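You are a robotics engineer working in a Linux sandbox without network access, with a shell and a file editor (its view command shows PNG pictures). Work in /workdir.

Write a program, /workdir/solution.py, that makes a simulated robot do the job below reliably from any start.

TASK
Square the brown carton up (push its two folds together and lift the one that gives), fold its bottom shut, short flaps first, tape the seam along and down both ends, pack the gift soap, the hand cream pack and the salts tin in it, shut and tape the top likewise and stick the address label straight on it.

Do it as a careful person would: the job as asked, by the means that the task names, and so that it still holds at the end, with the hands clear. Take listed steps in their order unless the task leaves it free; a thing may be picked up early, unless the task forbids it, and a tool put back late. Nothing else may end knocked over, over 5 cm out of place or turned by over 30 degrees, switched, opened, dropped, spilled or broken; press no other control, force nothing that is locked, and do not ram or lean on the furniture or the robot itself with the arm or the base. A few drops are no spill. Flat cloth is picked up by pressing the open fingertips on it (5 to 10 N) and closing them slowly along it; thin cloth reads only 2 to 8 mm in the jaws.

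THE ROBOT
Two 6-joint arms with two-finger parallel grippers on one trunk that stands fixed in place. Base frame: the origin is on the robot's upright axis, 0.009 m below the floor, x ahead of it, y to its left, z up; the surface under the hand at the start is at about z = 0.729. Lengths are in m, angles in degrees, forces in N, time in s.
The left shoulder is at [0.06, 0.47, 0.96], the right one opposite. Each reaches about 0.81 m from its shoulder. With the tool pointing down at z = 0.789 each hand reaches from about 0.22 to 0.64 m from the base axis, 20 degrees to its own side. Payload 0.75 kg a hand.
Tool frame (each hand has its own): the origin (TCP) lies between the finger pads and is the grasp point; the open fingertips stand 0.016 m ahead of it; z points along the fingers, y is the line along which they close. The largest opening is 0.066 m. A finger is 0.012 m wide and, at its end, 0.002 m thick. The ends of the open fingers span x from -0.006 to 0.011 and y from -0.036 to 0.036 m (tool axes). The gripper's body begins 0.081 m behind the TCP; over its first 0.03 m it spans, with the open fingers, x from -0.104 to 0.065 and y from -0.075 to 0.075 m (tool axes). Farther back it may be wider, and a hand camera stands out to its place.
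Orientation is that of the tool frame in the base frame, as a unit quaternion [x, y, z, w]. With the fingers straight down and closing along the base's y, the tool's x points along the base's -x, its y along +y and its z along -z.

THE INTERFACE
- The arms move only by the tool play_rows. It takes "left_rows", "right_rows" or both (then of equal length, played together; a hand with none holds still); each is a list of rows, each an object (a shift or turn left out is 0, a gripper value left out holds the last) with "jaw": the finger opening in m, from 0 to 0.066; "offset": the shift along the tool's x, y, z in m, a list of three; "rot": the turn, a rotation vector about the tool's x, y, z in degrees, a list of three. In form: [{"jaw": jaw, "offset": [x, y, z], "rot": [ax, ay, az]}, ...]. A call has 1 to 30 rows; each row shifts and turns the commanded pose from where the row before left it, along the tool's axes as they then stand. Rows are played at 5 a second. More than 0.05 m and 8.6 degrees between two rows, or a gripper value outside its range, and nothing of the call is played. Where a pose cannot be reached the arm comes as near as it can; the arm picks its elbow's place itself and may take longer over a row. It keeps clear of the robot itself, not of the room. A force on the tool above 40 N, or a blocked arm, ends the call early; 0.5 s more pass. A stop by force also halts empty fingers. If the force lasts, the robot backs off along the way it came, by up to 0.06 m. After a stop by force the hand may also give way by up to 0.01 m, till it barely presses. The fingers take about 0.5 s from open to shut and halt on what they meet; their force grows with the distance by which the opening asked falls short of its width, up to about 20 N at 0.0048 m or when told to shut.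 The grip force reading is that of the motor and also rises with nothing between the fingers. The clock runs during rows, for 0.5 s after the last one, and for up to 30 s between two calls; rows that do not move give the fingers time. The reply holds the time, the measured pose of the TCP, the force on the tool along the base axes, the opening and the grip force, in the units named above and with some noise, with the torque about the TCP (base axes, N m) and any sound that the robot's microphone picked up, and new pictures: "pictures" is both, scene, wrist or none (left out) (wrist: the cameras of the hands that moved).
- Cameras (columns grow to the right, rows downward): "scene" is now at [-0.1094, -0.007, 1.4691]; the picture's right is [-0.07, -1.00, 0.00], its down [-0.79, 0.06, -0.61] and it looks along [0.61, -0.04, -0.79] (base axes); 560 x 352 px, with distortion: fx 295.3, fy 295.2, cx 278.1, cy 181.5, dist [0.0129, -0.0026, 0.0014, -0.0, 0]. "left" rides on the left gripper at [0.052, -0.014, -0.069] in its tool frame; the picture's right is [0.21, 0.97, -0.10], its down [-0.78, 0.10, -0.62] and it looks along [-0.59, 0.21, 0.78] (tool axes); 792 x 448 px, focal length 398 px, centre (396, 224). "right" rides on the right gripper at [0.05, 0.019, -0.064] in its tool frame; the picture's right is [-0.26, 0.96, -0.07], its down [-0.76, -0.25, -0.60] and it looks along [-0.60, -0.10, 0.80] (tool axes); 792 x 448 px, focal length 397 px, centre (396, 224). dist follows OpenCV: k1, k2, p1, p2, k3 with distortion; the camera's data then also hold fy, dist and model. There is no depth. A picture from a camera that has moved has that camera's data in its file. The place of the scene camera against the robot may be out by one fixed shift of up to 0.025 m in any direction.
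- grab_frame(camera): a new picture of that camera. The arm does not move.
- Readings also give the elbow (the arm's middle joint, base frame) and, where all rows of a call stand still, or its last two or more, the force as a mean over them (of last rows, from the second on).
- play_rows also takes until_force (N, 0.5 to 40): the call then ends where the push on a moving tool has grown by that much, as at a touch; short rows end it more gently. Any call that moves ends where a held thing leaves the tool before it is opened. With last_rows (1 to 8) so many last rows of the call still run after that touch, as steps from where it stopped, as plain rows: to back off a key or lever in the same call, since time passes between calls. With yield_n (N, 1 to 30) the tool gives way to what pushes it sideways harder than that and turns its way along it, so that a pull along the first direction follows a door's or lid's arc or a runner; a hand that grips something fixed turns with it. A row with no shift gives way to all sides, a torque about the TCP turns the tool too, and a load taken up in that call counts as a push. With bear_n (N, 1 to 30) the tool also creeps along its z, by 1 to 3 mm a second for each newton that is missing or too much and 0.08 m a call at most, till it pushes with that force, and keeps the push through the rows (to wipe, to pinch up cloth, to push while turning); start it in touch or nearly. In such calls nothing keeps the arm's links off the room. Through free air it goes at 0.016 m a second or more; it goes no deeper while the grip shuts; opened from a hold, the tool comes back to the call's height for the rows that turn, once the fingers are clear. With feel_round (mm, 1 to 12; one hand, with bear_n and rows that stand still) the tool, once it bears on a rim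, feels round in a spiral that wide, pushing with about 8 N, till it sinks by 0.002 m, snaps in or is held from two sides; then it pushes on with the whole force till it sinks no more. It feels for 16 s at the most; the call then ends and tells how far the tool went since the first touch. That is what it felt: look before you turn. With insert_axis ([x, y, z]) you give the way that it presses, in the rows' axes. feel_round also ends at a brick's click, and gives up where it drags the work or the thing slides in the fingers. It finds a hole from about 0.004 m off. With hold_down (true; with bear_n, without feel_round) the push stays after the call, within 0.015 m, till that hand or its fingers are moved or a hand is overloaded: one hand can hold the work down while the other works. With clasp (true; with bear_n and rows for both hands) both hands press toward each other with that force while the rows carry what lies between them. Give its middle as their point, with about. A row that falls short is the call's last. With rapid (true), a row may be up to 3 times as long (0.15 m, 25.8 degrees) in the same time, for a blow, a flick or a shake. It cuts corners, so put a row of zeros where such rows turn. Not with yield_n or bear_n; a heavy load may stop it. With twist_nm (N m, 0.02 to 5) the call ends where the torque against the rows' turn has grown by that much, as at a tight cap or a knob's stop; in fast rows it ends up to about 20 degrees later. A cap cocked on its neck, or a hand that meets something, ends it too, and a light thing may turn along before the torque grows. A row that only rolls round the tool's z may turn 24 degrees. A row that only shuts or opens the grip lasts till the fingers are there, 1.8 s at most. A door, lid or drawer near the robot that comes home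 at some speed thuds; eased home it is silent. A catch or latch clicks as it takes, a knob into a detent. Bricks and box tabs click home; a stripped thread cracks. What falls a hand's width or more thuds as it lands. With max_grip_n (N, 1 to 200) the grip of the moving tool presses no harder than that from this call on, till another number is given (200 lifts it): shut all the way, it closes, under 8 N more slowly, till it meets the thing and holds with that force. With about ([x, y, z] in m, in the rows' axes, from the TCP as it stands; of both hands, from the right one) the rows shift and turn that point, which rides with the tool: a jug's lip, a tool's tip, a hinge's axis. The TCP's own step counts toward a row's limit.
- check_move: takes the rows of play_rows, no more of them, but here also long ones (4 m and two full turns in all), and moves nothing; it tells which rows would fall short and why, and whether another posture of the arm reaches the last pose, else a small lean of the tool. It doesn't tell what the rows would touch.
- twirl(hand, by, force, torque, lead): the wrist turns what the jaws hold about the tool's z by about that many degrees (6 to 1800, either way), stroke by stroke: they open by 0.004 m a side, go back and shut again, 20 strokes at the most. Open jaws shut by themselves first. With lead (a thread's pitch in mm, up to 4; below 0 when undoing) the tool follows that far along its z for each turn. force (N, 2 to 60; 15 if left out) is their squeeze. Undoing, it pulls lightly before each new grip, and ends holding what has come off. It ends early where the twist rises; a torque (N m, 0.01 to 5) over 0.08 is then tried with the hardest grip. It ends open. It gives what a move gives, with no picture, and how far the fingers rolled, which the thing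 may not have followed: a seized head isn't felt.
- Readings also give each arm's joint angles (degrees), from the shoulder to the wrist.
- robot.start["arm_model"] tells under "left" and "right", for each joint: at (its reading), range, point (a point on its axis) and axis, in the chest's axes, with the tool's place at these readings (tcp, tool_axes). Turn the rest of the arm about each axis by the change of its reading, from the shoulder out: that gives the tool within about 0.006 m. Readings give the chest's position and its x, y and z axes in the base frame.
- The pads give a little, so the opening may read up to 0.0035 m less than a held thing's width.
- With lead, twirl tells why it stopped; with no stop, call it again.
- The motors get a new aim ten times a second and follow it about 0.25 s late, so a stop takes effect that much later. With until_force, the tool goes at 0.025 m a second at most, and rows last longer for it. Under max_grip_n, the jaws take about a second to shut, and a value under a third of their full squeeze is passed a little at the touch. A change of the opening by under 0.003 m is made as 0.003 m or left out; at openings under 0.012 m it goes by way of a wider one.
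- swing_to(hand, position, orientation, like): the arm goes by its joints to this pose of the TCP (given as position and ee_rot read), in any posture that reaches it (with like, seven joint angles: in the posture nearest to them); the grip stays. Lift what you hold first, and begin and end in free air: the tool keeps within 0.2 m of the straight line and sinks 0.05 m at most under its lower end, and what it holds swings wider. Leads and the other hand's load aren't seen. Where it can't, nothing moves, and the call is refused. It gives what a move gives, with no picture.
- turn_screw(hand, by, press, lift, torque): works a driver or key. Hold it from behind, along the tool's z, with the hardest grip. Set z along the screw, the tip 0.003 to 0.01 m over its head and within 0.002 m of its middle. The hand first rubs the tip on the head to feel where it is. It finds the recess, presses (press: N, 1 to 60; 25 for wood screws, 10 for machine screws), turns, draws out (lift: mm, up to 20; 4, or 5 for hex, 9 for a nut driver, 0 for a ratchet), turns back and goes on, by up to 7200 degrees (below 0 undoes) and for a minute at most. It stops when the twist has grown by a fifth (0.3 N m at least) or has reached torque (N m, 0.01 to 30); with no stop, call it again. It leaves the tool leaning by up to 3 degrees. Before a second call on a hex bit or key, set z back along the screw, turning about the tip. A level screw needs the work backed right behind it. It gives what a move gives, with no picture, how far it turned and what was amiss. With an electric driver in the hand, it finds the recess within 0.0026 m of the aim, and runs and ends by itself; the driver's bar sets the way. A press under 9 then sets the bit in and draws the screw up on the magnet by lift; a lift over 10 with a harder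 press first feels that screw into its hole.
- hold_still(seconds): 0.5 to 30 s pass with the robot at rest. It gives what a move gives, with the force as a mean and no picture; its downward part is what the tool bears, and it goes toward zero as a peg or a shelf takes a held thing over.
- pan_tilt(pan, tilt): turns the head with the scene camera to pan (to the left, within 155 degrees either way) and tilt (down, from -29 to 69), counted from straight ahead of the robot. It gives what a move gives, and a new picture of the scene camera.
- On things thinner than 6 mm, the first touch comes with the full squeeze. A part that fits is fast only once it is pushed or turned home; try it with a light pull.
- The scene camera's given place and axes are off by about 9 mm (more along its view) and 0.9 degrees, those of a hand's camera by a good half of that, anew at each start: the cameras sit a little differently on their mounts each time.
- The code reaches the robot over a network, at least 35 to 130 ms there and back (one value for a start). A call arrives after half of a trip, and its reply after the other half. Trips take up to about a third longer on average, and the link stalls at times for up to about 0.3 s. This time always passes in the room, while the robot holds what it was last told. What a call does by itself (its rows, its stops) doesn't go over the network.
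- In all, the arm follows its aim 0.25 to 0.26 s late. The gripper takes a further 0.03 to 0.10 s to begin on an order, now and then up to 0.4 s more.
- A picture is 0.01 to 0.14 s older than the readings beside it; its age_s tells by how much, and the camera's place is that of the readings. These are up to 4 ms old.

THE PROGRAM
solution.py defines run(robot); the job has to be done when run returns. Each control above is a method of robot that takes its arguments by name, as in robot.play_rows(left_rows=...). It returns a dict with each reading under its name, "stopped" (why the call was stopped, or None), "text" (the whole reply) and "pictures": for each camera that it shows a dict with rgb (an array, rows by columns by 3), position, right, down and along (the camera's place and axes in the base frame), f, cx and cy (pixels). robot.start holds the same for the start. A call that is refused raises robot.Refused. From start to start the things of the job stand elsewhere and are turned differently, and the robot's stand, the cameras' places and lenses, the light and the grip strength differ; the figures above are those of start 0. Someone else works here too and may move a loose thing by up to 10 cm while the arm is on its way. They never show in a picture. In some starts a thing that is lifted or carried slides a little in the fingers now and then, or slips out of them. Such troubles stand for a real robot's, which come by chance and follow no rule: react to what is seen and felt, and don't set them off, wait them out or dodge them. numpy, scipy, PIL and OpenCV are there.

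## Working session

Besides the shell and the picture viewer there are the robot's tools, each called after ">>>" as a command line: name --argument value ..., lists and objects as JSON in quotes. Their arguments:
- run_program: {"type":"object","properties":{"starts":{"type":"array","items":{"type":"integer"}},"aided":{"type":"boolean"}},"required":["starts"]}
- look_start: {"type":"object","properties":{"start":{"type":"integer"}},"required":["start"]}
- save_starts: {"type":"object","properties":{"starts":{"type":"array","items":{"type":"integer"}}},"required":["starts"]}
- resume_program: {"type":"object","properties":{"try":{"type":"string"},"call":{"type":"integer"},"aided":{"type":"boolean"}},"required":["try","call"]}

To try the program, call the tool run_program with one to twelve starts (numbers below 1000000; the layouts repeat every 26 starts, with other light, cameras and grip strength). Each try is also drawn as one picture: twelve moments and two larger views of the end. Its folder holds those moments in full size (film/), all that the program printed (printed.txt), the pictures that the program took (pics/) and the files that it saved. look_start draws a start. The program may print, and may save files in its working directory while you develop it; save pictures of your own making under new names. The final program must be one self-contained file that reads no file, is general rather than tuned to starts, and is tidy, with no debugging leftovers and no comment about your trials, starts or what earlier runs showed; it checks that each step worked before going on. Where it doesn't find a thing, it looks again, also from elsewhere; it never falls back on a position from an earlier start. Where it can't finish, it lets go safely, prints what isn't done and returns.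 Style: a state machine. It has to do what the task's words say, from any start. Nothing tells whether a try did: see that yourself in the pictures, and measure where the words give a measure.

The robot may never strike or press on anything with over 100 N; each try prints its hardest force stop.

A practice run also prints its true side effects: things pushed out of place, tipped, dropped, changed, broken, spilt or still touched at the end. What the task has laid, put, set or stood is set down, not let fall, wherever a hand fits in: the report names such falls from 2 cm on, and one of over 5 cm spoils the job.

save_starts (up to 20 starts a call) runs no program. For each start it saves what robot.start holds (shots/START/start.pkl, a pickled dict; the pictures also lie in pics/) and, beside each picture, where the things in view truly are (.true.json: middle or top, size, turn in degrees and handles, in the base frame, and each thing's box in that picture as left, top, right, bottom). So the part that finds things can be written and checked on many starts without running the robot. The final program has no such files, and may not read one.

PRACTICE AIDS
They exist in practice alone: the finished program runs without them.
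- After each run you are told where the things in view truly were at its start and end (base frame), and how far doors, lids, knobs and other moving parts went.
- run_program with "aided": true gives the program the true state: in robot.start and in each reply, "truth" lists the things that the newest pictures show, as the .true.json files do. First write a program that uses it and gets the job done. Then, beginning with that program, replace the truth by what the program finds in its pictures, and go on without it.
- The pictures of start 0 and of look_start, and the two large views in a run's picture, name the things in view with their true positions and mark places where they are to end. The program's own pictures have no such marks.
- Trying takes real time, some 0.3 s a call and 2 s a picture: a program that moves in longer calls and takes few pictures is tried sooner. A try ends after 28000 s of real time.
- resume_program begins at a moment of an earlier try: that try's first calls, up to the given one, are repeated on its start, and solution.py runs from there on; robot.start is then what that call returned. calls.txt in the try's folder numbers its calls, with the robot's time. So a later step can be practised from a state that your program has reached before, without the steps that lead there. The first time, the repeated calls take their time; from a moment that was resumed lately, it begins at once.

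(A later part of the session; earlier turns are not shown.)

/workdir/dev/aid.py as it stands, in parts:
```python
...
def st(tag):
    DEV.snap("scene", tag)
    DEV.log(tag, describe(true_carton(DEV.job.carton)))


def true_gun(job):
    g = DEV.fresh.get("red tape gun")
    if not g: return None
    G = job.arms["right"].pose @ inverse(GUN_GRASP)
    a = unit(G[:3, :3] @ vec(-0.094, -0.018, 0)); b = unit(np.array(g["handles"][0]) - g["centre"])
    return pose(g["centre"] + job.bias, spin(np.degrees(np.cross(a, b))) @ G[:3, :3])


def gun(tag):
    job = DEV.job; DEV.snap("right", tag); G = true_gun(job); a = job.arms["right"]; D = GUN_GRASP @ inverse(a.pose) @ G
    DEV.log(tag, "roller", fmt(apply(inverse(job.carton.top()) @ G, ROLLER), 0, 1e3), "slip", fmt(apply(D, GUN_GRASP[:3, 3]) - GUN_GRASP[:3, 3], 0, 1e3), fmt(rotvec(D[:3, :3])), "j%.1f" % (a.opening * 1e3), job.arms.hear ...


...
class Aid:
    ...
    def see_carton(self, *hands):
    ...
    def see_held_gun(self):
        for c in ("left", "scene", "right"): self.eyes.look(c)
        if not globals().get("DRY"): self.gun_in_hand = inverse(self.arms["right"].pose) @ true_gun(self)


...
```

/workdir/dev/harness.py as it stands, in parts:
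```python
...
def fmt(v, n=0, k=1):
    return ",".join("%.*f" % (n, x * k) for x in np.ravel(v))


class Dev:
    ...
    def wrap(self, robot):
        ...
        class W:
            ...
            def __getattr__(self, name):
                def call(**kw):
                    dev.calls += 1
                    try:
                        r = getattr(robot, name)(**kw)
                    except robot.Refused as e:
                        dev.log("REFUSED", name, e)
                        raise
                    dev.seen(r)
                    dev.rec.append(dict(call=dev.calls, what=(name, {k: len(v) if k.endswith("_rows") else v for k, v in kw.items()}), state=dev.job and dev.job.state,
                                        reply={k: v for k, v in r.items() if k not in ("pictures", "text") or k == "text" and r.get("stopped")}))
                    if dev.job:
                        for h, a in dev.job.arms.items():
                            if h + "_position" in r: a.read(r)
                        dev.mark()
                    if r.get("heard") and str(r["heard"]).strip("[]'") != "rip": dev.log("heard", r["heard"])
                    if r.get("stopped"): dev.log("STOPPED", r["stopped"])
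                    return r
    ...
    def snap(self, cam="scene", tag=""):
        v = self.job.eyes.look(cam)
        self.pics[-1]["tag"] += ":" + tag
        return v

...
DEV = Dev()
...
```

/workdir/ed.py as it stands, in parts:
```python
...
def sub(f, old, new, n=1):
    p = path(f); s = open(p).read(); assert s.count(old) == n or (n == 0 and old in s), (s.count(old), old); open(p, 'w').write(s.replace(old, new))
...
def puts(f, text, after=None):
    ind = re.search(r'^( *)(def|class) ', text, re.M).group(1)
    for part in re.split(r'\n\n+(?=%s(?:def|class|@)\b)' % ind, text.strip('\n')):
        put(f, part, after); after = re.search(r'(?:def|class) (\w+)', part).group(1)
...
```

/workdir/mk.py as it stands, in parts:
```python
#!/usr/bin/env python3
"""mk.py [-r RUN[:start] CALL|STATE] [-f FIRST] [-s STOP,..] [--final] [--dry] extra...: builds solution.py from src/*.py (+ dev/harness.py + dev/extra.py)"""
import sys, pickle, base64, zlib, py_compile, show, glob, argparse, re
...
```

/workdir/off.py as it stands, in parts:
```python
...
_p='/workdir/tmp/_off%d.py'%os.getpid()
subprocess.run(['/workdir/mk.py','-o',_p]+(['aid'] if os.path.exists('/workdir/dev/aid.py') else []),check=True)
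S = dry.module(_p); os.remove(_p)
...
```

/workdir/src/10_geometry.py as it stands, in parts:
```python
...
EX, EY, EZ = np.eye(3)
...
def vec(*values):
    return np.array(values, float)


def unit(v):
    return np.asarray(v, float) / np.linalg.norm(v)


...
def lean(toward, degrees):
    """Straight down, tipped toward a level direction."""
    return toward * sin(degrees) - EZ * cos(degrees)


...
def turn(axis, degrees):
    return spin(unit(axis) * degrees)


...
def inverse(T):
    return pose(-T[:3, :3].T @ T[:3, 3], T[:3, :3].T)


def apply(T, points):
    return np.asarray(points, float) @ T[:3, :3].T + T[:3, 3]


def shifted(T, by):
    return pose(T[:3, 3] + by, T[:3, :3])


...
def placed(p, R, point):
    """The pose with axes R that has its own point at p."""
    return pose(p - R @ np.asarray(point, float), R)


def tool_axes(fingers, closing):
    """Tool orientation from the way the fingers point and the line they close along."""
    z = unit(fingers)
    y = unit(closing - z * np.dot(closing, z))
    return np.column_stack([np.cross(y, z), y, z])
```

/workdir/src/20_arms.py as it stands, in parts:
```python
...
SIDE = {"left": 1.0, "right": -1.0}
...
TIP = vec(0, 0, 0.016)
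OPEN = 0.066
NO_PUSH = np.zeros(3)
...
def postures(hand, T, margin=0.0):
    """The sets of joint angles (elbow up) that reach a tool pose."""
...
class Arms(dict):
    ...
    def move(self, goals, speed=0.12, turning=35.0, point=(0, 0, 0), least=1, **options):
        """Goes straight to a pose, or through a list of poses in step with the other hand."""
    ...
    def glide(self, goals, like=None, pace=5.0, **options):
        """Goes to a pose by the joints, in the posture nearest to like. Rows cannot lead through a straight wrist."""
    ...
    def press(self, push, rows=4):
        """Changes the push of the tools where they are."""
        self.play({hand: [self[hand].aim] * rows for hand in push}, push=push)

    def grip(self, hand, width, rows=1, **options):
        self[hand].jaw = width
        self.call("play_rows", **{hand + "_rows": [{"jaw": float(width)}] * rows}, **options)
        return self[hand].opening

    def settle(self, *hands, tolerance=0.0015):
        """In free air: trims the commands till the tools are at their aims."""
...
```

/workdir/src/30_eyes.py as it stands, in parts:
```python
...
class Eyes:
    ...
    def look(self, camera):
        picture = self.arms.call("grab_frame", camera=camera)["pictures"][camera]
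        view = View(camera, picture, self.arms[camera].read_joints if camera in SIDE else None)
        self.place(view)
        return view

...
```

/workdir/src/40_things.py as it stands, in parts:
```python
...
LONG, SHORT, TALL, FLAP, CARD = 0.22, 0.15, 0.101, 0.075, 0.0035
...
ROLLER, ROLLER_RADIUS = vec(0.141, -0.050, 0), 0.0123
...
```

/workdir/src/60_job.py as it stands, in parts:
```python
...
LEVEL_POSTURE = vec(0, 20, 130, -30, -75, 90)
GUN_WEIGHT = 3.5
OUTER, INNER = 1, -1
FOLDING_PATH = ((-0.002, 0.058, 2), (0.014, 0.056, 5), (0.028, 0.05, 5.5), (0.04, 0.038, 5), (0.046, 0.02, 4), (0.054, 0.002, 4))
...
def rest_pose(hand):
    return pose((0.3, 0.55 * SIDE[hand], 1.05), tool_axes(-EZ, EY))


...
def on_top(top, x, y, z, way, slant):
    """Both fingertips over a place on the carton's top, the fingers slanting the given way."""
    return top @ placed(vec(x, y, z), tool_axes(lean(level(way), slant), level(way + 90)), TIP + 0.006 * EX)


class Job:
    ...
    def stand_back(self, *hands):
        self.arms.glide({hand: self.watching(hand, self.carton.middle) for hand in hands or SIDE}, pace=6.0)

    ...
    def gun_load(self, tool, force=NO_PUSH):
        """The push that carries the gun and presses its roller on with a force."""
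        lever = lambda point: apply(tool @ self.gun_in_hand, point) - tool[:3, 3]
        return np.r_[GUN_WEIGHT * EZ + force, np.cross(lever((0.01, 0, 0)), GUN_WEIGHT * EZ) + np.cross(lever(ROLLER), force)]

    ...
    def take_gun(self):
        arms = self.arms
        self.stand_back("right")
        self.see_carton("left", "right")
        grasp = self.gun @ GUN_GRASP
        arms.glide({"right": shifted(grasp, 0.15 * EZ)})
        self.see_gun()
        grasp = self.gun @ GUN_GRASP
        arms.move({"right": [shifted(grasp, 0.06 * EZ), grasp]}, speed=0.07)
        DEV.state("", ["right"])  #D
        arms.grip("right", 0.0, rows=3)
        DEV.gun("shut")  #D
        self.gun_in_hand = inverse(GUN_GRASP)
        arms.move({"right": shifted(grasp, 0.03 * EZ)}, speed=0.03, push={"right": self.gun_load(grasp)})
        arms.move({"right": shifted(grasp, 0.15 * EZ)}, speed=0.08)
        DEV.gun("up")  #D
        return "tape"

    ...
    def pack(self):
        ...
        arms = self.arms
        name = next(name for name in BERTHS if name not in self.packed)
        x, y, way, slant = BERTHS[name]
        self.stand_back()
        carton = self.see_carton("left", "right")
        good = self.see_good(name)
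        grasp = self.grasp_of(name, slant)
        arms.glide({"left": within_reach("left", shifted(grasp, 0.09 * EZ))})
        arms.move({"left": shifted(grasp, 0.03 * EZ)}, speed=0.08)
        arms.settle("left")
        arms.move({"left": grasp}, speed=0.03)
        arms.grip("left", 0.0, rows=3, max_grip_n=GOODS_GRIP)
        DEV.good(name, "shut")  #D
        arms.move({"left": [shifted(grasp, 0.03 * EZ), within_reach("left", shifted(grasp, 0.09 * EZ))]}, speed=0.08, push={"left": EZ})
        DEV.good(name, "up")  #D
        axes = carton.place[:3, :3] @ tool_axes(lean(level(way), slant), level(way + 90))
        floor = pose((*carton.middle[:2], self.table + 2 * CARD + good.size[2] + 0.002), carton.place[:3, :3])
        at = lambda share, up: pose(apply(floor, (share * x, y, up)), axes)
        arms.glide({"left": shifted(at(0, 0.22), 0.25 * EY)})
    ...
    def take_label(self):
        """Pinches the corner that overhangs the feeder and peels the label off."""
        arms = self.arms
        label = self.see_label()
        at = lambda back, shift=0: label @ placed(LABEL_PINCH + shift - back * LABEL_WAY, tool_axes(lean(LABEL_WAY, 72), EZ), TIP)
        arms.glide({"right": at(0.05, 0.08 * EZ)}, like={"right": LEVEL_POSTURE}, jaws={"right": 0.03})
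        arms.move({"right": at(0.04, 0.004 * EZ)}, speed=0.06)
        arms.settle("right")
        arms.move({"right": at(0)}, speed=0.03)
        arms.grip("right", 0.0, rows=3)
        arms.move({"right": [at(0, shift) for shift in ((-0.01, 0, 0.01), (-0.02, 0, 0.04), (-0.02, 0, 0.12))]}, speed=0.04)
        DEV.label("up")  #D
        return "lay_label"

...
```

View /workdir/tmp/a.png

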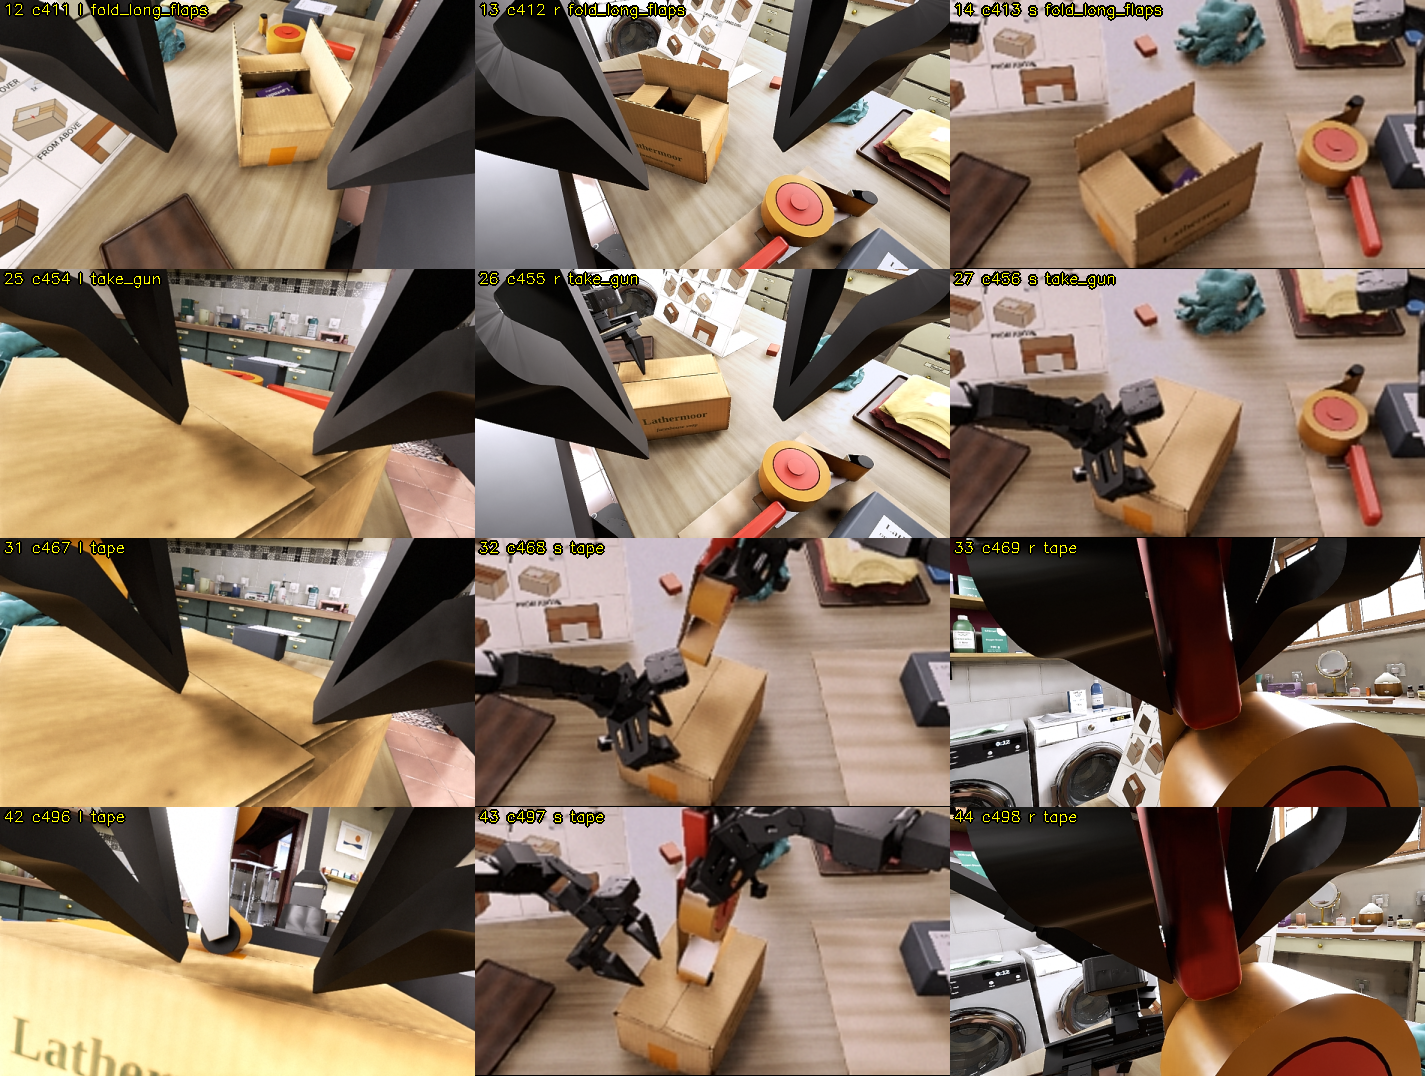

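```bash
cd /workdir && ./lg 68 150 | awk '$1>=453' | grep -v "^... *$" | head -40; ./lg 61:2 150 'roller|snap'
```

```text
456 seen 396,-15,775 y-26 t0 a87 FLNR 90,90,90,90
459  r p 405,-321,751 e 0.9,1.0,-1.3 r 0,0,-0 F -5,-3,7 j65.6
461 shut roller 317,-230,-69 slip 2,2,2 0,-0,-1 j21.9 
464 up roller 316,-229,50 slip 3,2,4 -2,10,-1 j21.8 
464 == tape t=753
472 136,-50,8 f0,0 roller 137,2,-46 slip 1,-2,-1 -2,10,-1 j21.8 
475 settle r p 528,-74,958 e 0.4,-1.1,-0.6 r 0,0,-0 F -1,-1,0 j21.8
477 126,-50,8 f6,-2 roller 127,-2,-56 slip 1,-1,-1 -2,10,2 j22.1 rip
478 heard snap, rip
479 126,-8,8 f6,-4 roller 127,0,-14 slip 2,-1,-2 -2,10,3 j22.2  rip
481 128,20,8 f0,0 roller 126,-7,8 slip 2,-1,-2 -2,10,-0 j21.8 
483 102,19,8 f0,0 roller 105,-1,13 slip 1,-3,-2 -2,10,-0 j21.8 rip
486 settle r p 496,-57,1030 e -0.8,1.4,2.3 r 0,0,0 F 3,2,-13 j21.8
488 102,12,8 f0,7 roller 99,-3,12 slip 2,-1,-2 -2,9,-0 j21.8 
489 heard rip, rip, rip
490 -5,12,5 f0,7 roller -7,-4,13 slip 2,-2,-1 -2,10,-0 j21.8  rip
495 aside 396,-15,773 y-26 t0 a87 FLNR 90,90,90,90
499 heard rip, rip, rip, rip
500 -75,12,57 f0,7 roller -83,-4,13 slip 2,0,-0 -2,10,-0 j21.8  rip
502 -108,12,57 f0,7 roller -126,-6,-0 slip 2,0,-0 -2,9,-1 j21.8 rip
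504 -136,14,57 f0,0 roller -140,0,25 slip 2,0,-1 -2,10,-1 j21.8 
506 -132,-12,57 f0,0 roller -134,3,3 slip 3,1,-0 -2,9,-0 j21.8 
507 settle r p 160,104,941 e -0.1,0.0,0.5 r 1,-0,0 F -0,-4,-1 j21.8
509 -126,-12,57 f-7,0 roller -127,4,-21 slip 3,1,-1 -2,11,-5 j22.7 rip
510 heard rip, snap, rip
511 -126,-55,57 f-7,0 roller -127,2,-60 slip 3,1,0 -2,10,-5 j22.7  rip
512 heard rip, snap
513 -126,-55,45 f-6,0 roller -129,-0,-67 slip 3,1,-0 -2,10,-7 j22.9 snap
515 -146,-55,38 f0,0 roller -154,1,-70 slip 3,1,-0 -2,10,-6 j22.9 
517 taped 396,-15,773 y-26 t0 a87 FLNR 90,90,90,90
517 == return_gun t=818
522 hover roller 321,-234,-19 slip 8,3,2 -2,11,-3 j22.2 
526 == take_label t=838
199 shut roller 317,-299,-142 slip 1,4,-0 -0,0,-3 j22.1 
202 up roller 316,-293,-6 slip 2,4,0 -1,5,-0 j21.9 
210 136,-50,8 f0,0 roller 132,3,-56 slip -1,-3,-5 -1,4,-1 j21.9 
214 126,-50,8 f6,-2 roller 127,2,-47 slip 0,-2,-4 -1,4,1 j22.1 rip
216 126,-8,8 f6,-4 roller 121,9,5 slip -1,-4,-4 -1,5,2 j22.3  rip
218 124,17,8 f1,-1 roller 110,9,26 slip 1,-2,-4 -1,5,0 j21.9 
220 105,17,8 f0,0 roller 105,4,17 slip 0,-2,-4 -1,5,1 j21.9 
222 100,12,8 f0,7 roller 101,1,13 slip 1,-2,-4 -1,5,0 j21.9 
224 -5,12,5 f0,7 roller 0,-3,13 slip 0,-2,-3 -1,5,0 j21.9  rip
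234 -75,12,57 f0,7 roller -76,-6,12 slip -2,-1,-1 -1,5,0 j21.9  rip
236 -108,12,57 f0,7 roller -107,-7,13 slip -2,-1,-0 -1,5,1 j21.9 rip
238 -130,8,57 f0,2 roller -132,-6,9 slip -1,-1,-1 -1,5,-0 j21.9 
240 -126,-10,57 f-1,1 roller -123,-1,4 slip -2,-1,-1 -1,5,0 j21.9 
242 -126,-12,57 f-7,0 roller -121,-0,5 slip -2,-1,-1 -1,5,-2 j21.9 
244 -126,-55,57 f-7,0 roller -122,-1,4 slip -4,-1,-2 -0,1,1 j21.9 
245 heard snap
246 -126,-55,45 f-6,0 roller -124,-18,-54 slip -3,-1,-2 0,-1,-7 j22.8 snap
248 -146,-55,38 f0,0 roller -157,-17,-57 slip -2,-1,-2 0,-1,-7 j22.8 
255 hover roller 316,-287,-101 slip 4,4,0 -2,11,-0 j22.1 
```

```bash
cd /workdir && ./py - <<'E'
from ed import *
puts(60,'''
    def watching(self, hand, target, origin=0.25, distance=0.3, height=0.32):
        """A pose beside and above a point, from which the hand's camera sees it beyond the gap between the fingers."""
        toward = unit((target - vec(origin, 0.47 * SIDE[hand], 0)) * (1, 1, 0))
        camera = self.eyes.on_tool[hand][:3, 3]
        p = vec(*(target - (distance + 0.05) * toward)[:2], self.table + height + 0.06)
        sight = tool_axes(TIP - 0.028 * EX - camera, EY)
        return placed(p, tool_axes(target - p, np.cross(EZ, toward)) @ sight.T, camera)

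    def gun_at(self, roller, tilt):
        """The tool pose that has the gun's roller at a place in the frame of the carton's top, nose down and tilted ahead."""
        nose = lean(EX, tilt)
        return self.carton.top() @ placed(vec(*roller), np.column_stack([nose, np.cross(-EY, nose), -EY]), ROLLER) @ inverse(self.gun_in_hand)

    def roll(self, x, z, tilt, force=NO_PUSH, tolerance=1.0, speed=0.03):
        """Takes the roller to a place on the seam's line. Wrist and grip give, so the aim is corrected along the surface."""
        arms, top, goal, force = self.arms, self.carton.top(), vec(x, 0, z), vec(*force)
        for _ in range(5):
            T = self.gun_at(goal - self.roller_miss, tilt)
            arms.move({"right": T}, speed=speed, least=3, point=apply(self.gun_in_hand, ROLLER),
                      push={"right": self.gun_load(T, top[:3, :3] @ force)})
            error = (apply(inverse(top) @ arms["right"].pose @ self.see_held_gun(), ROLLER) - goal) * (np.abs(force) < 2.5)
            DEV.gun("%.0f,%.0f,%d f%s miss %s" % (x * 1e3, z * 1e3, tilt, fmt(force[::2]), fmt(self.roller_miss, 0, 1e3)))  #D
            self.roller_miss = np.clip(self.roller_miss + 0.7 * error, -0.03, 0.03)
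            if np.linalg.norm(error) < tolerance:
                break

    def tape(self):
        """Rolls the tape up the far wall, along the seam and down the near wall, and cuts it."""
        arms, top, at, roll = self.arms, self.carton.top(), self.gun_at, self.roll
        wall = LONG / 2 + CARD + ROLLER_RADIUS
        self.roller_miss = np.zeros(3)
        arms.glide({"right": at(GUN_BESIDE, 15)}, push={"right": self.gun_load(at(GUN_BESIDE, 15))})
        self.gun_in_hand = self.see_held_gun()
        arms.move({"right": [at(p, 8) for p in ((0.07, -0.12, 0.045), (wall + 0.02, -0.02, 0.04), (wall + 0.018, 0, -0.02))]}, speed=0.08)
        roll(wall + 0.01, -0.035, 8)
        roll(wall + 0.006, -TAPE_END + 0.004, 8, tolerance=0.004)
        roll(wall, -TAPE_END, 8, (-4, 0, 0), speed=0.007)
        roll(wall, -TAPE_END, 8, (-6, 0, 0), tolerance=0.004)
        for z in (-0.03, -0.018, -0.008):
            roll(wall, z, 8, (-6, 0, 2))
        roll(wall + 0.004, 0.02, 8)
        roll(0.102, 0.02, 8, tolerance=0.005)
        for x in (0.102, 0.075, 0.035, -0.005):
            roll(x, ROLLER_RADIUS, 7, (-0.5, 0, -7))
        arms.move({"left": shifted(arms["left"].aim, 0.02 * EZ)}, speed=0.04, push={"left": NO_PUSH})
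        arms.move({"left": [on_top(top, -0.075, 0.05, 0.02, -65, 45), on_top(top, -0.03, 0.06, 0.02, -90, 50)]})
        arms.move({"left": on_top(top, -0.03, 0.06, 0, -90, 50)}, speed=0.04)
        arms.press({"left": -14 * EZ})
        DEV.st("aside"); DEV.snap("left", "aside")  #D
        for x, tilt in ((-0.035, 32), (-0.06, 57), (-0.085, 57), (-0.102, 57)):
            roll(x, ROLLER_RADIUS, tilt, (-0.5, 0, -7))
        roll(-wall - 0.01, 0.014, 57)
        roll(-wall - 0.005, -0.01, 57, tolerance=0.004)
        for z, force in ((-0.008, 4), (-0.012, 7), (-0.026, 7), (-0.038, 7)):
            roll(-wall, z, 57, (force, 0, 0))
        roll(-wall, -TAPE_END, 57, (7, 0, 0), tolerance=0.004)
        roll(-wall, -TAPE_END + 0.004, 45, (6, 0, 0))
        roll(-wall - 0.02, -TAPE_END + 0.004, 38)
        arms.move({"right": [at((-wall - 0.02, 0, -0.02), 40), at((-wall - 0.015, -0.14, 0.04), 40)]}, speed=0.06)
        DEV.st("taped")  #D
        return "return_gun"

    def return_gun(self):
        arms = self.arms
        arms.move({"left": shifted(arms["left"].aim, vec(0, 0.05, 0.06))}, speed=0.08, push={"left": NO_PUSH}, jaws={"left": OPEN})
        down = self.gun @ inverse(self.gun_in_hand)
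        arms.move({"right": self.gun_at(GUN_BESIDE, 15)})
        arms.glide({"right": shifted(down, 0.15 * EZ)}, push={"right": self.gun_load(down)})
        self.gun_in_hand = self.see_held_gun()
        down = self.gun @ inverse(self.gun_in_hand)
        arms.move({"right": shifted(down, 0.05 * EZ)}, speed=0.08)
        arms.move({"right": down}, speed=0.03)
        arms.press({"right": NO_PUSH})
        arms.grip("right", 0.05, rows=2)
        arms.move({"right": shifted(down, 0.15 * EZ)}, speed=0.08, jaws={"right": OPEN})
        return "check_tape"

    def check_tape(self):
        self.stand_back()
        carton = self.see_carton("left", "right")
        self.arms.glide({"left": self.watching("left", carton.middle, 0.05, 0.24, 0.24), "right": self.watching("right", carton.middle, 0.75, 0.26, 0.2)})
        DEV.snap("left", "ends"); DEV.snap("right", "ends")  #D
        return "take_label" if self.packed else "turn_over"
''',after='gun_at')
sub(60,"GUN_WEIGHT = 3.5\n","GUN_WEIGHT, GUN_BESIDE, TAPE_END = 3.5, (0, -0.2, 0.06), 0.047\n")
sub(60,'''        arms.move({"left": shifted(grasp, 0.03 * EZ)}, speed=0.08)
        arms.settle("left")
''','''        DEV.snap("left", "high")  #D
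        arms.move({"left": shifted(grasp, 0.03 * EZ)}, speed=0.08)
        arms.settle("left")
        DEV.snap("left", "hover")  #D
''')
sub(60,'''        arms.move({"right": at(0.04, 0.004 * EZ)}, speed=0.06)
        arms.settle("right")
''','''        DEV.snap("right", "high")  #D
        arms.move({"right": at(0.04, 0.004 * EZ)}, speed=0.06)
        arms.settle("right")
        DEV.snap("right", "hover")  #D
''')
sub(60,'DEV.gun("shut")','DEV.snap("right"); DEV.gun("shut")')
sub(60,'DEV.gun("up")','DEV.snap("right"); DEV.gun("up")')
sub('dev/aid.py','''        for c in ("left", "scene", "right"): self.eyes.look(c)
        if not globals().get("DRY"): self.gun_in_hand = inverse(self.arms["right"].pose) @ true_gun(self)''','''        DEV.snap("right", "held")
        return self.gun_in_hand if globals().get("DRY") else inverse(self.arms["right"].pose) @ true_gun(self)''')
sub('dev/aid.py','job = DEV.job; DEV.snap("right", tag); G = true_gun(job)','job = DEV.job; G = true_gun(job)')
sub('dev/aid.py','job.arms.heard[-4:]','job.arms.heard.replace("rip", "r").replace(", ", "")')
sub('dev/harness.py','''str(r["heard"]).strip("[]'") != "rip"''','''str(r["heard"]).strip("[]', rip")''')
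E
./mk.py aid && time ./py dry.py
```

```text
dry 0 224 check_tape [224] TROUBLE check_tape:974 glide:319 posture:217 Trouble('the right arm cannot reach [ 0.542 -0.202  0.948]')
dry 1 214 check_tape [214] TROUBLE check_tape:974 glide:319 posture:217 Trouble('the right arm cannot reach [ 0.54  -0.198  0.937]')
dry 3 223 check_tape [223] TROUBLE check_tape:974 glide:319 posture:217 Trouble('the right arm cannot reach [ 0.539 -0.201  0.941]')
dry 4 224 check_tape [224] TROUBLE check_tape:974 glide:319 posture:217 Trouble('the right arm cannot reach [ 0.537 -0.183  0.935]')
dry 5 224 check_tape [224] TROUBLE check_tape:974 glide:319 posture:217 Trouble('the right arm cannot reach [ 0.54  -0.201  0.931]')
dry 6 223 check_tape [223] TROUBLE check_tape:974 glide:319 posture:217 Trouble('the right arm cannot reach [ 0.539 -0.199  0.94 ]')
dry 7 224 check_tape [224] TROUBLE check_tape:974 glide:319 posture:217 Trouble('the right arm cannot reach [ 0.547 -0.217  0.937]')
dry 10 224 check_tape [224] TROUBLE check_tape:974 glide:319 posture:217 Trouble('the right arm cannot reach [ 0.543 -0.208  0.942]')
dry 11 224 check_tape [224] TROUBLE check_tape:974 glide:319 posture:217 Trouble('the right arm cannot reach [ 0.539 -0.199  0.934]')
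dry 12 223 check_tape [223] TROUBLE check_tape:974 glide:319 posture:217 Trouble('the right arm cannot reach [ 0.553 -0.23   0.931]')
dry 13 224 check_tape [224] TROUBLE check_tape:974 glide:319 posture:217 Trouble('the right arm cannot reach [ 0.539 -0.205  0.941]')
dry 14 224 check_tape [224] TROUBLE check_tape:974 glide:319 posture:217 Trouble('the right arm cannot reach [ 0.545 -0.205  0.942]')
dry 15 586 None pack l lim 290:2,35,100,7,75,-170;
dry 17 225 check_tape [225] TROUBLE check_tape:974 glide:319 posture:217 Trouble('the right arm cannot reach [ 0.544 -0.206  0.936]')
dry 18 224 check_tape [224] TROUBLE check_tape:974 glide:319 posture:217 Trouble('the right arm cannot reach [ 0.544 -0.205  0.944]')
dry 19 213 check_tape [213] TROUBLE check_tape:974 glide:319 posture:217 Trouble('the right arm cannot reach [ 0.544 -0.207  0.947]')
dry 20 223 check_tape [223] TROUBLE check_tape:974 glide:319 posture:217 Trouble('the right arm cannot reach [ 0.543 -0.207  0.932]')
dry 21 223 check_tape [223] TROUBLE check_tape:974 glide:319 posture:217 Trouble('the right arm cannot reach [ 0.538 -0.197  0.943]')
dry 22 224 check_tape [224] TROUBLE check_tape:974 glide:319 posture:217 Trouble('the right arm cannot reach [ 0.541 -0.203  0.929]')
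dry 24 224 check_tape [224] TROUBLE check_tape:974 glide:319 posture:217 Trouble('the right arm cannot reach [ 0.546 -0.213  0.941]')
dry 25 214 check_tape [214] TROUBLE check_tape:974 glide:319 posture:217 Trouble('the right arm cannot reach [ 0.542 -0.202  0.939]')
real	0m51.438s
user	0m51.327s
sys	0m0.289s
```

```bash
cd /workdir && ./py - <<'E'
from ed import *
puts(60,'''
    def watching(self, hand, target, origin=0.25, distance=0.35, height=0.38):
        """A pose beside and above a point, from which the hand's camera sees it beyond the gap between the fingers."""
        toward = unit((target - vec(origin, 0.47 * SIDE[hand], 0)) * (1, 1, 0))
        camera = self.eyes.on_tool[hand][:3, 3]
        p = vec(*(target - distance * toward)[:2], self.table + height)
        axes = tool_axes(target - p, np.cross(EZ, toward)) @ tool_axes(TIP - 0.028 * EX - camera, EY).T
        options = (placed(p, turn(target - p, roll) @ axes, camera) for roll in sorted(range(-90, 91, 15), key=abs))
        return next((T for T in options if postures(hand, T, 25)), rest_pose(hand))
''')
sub(60,'0.05, 0.24, 0.24), "right": self.watching("right", carton.middle, 0.75, 0.26, 0.2)','0.05, 0.3, 0.3), "right": self.watching("right", carton.middle, 0.7, 0.3, 0.26)')
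E
./mk.py aid && time ./py dry.py | cut -c1-150 | head -8
```

```text
dry 11 586 None pack l lim 314:8,21,112,3,59,-170;
dry 15 586 None pack l lim 290:2,35,100,7,75,-170;
dry 17 587 None pack l lim 263:-6,15,159,129,31,-172;
real	1m30.927s
user	1m30.576s
sys	0m0.592s
```

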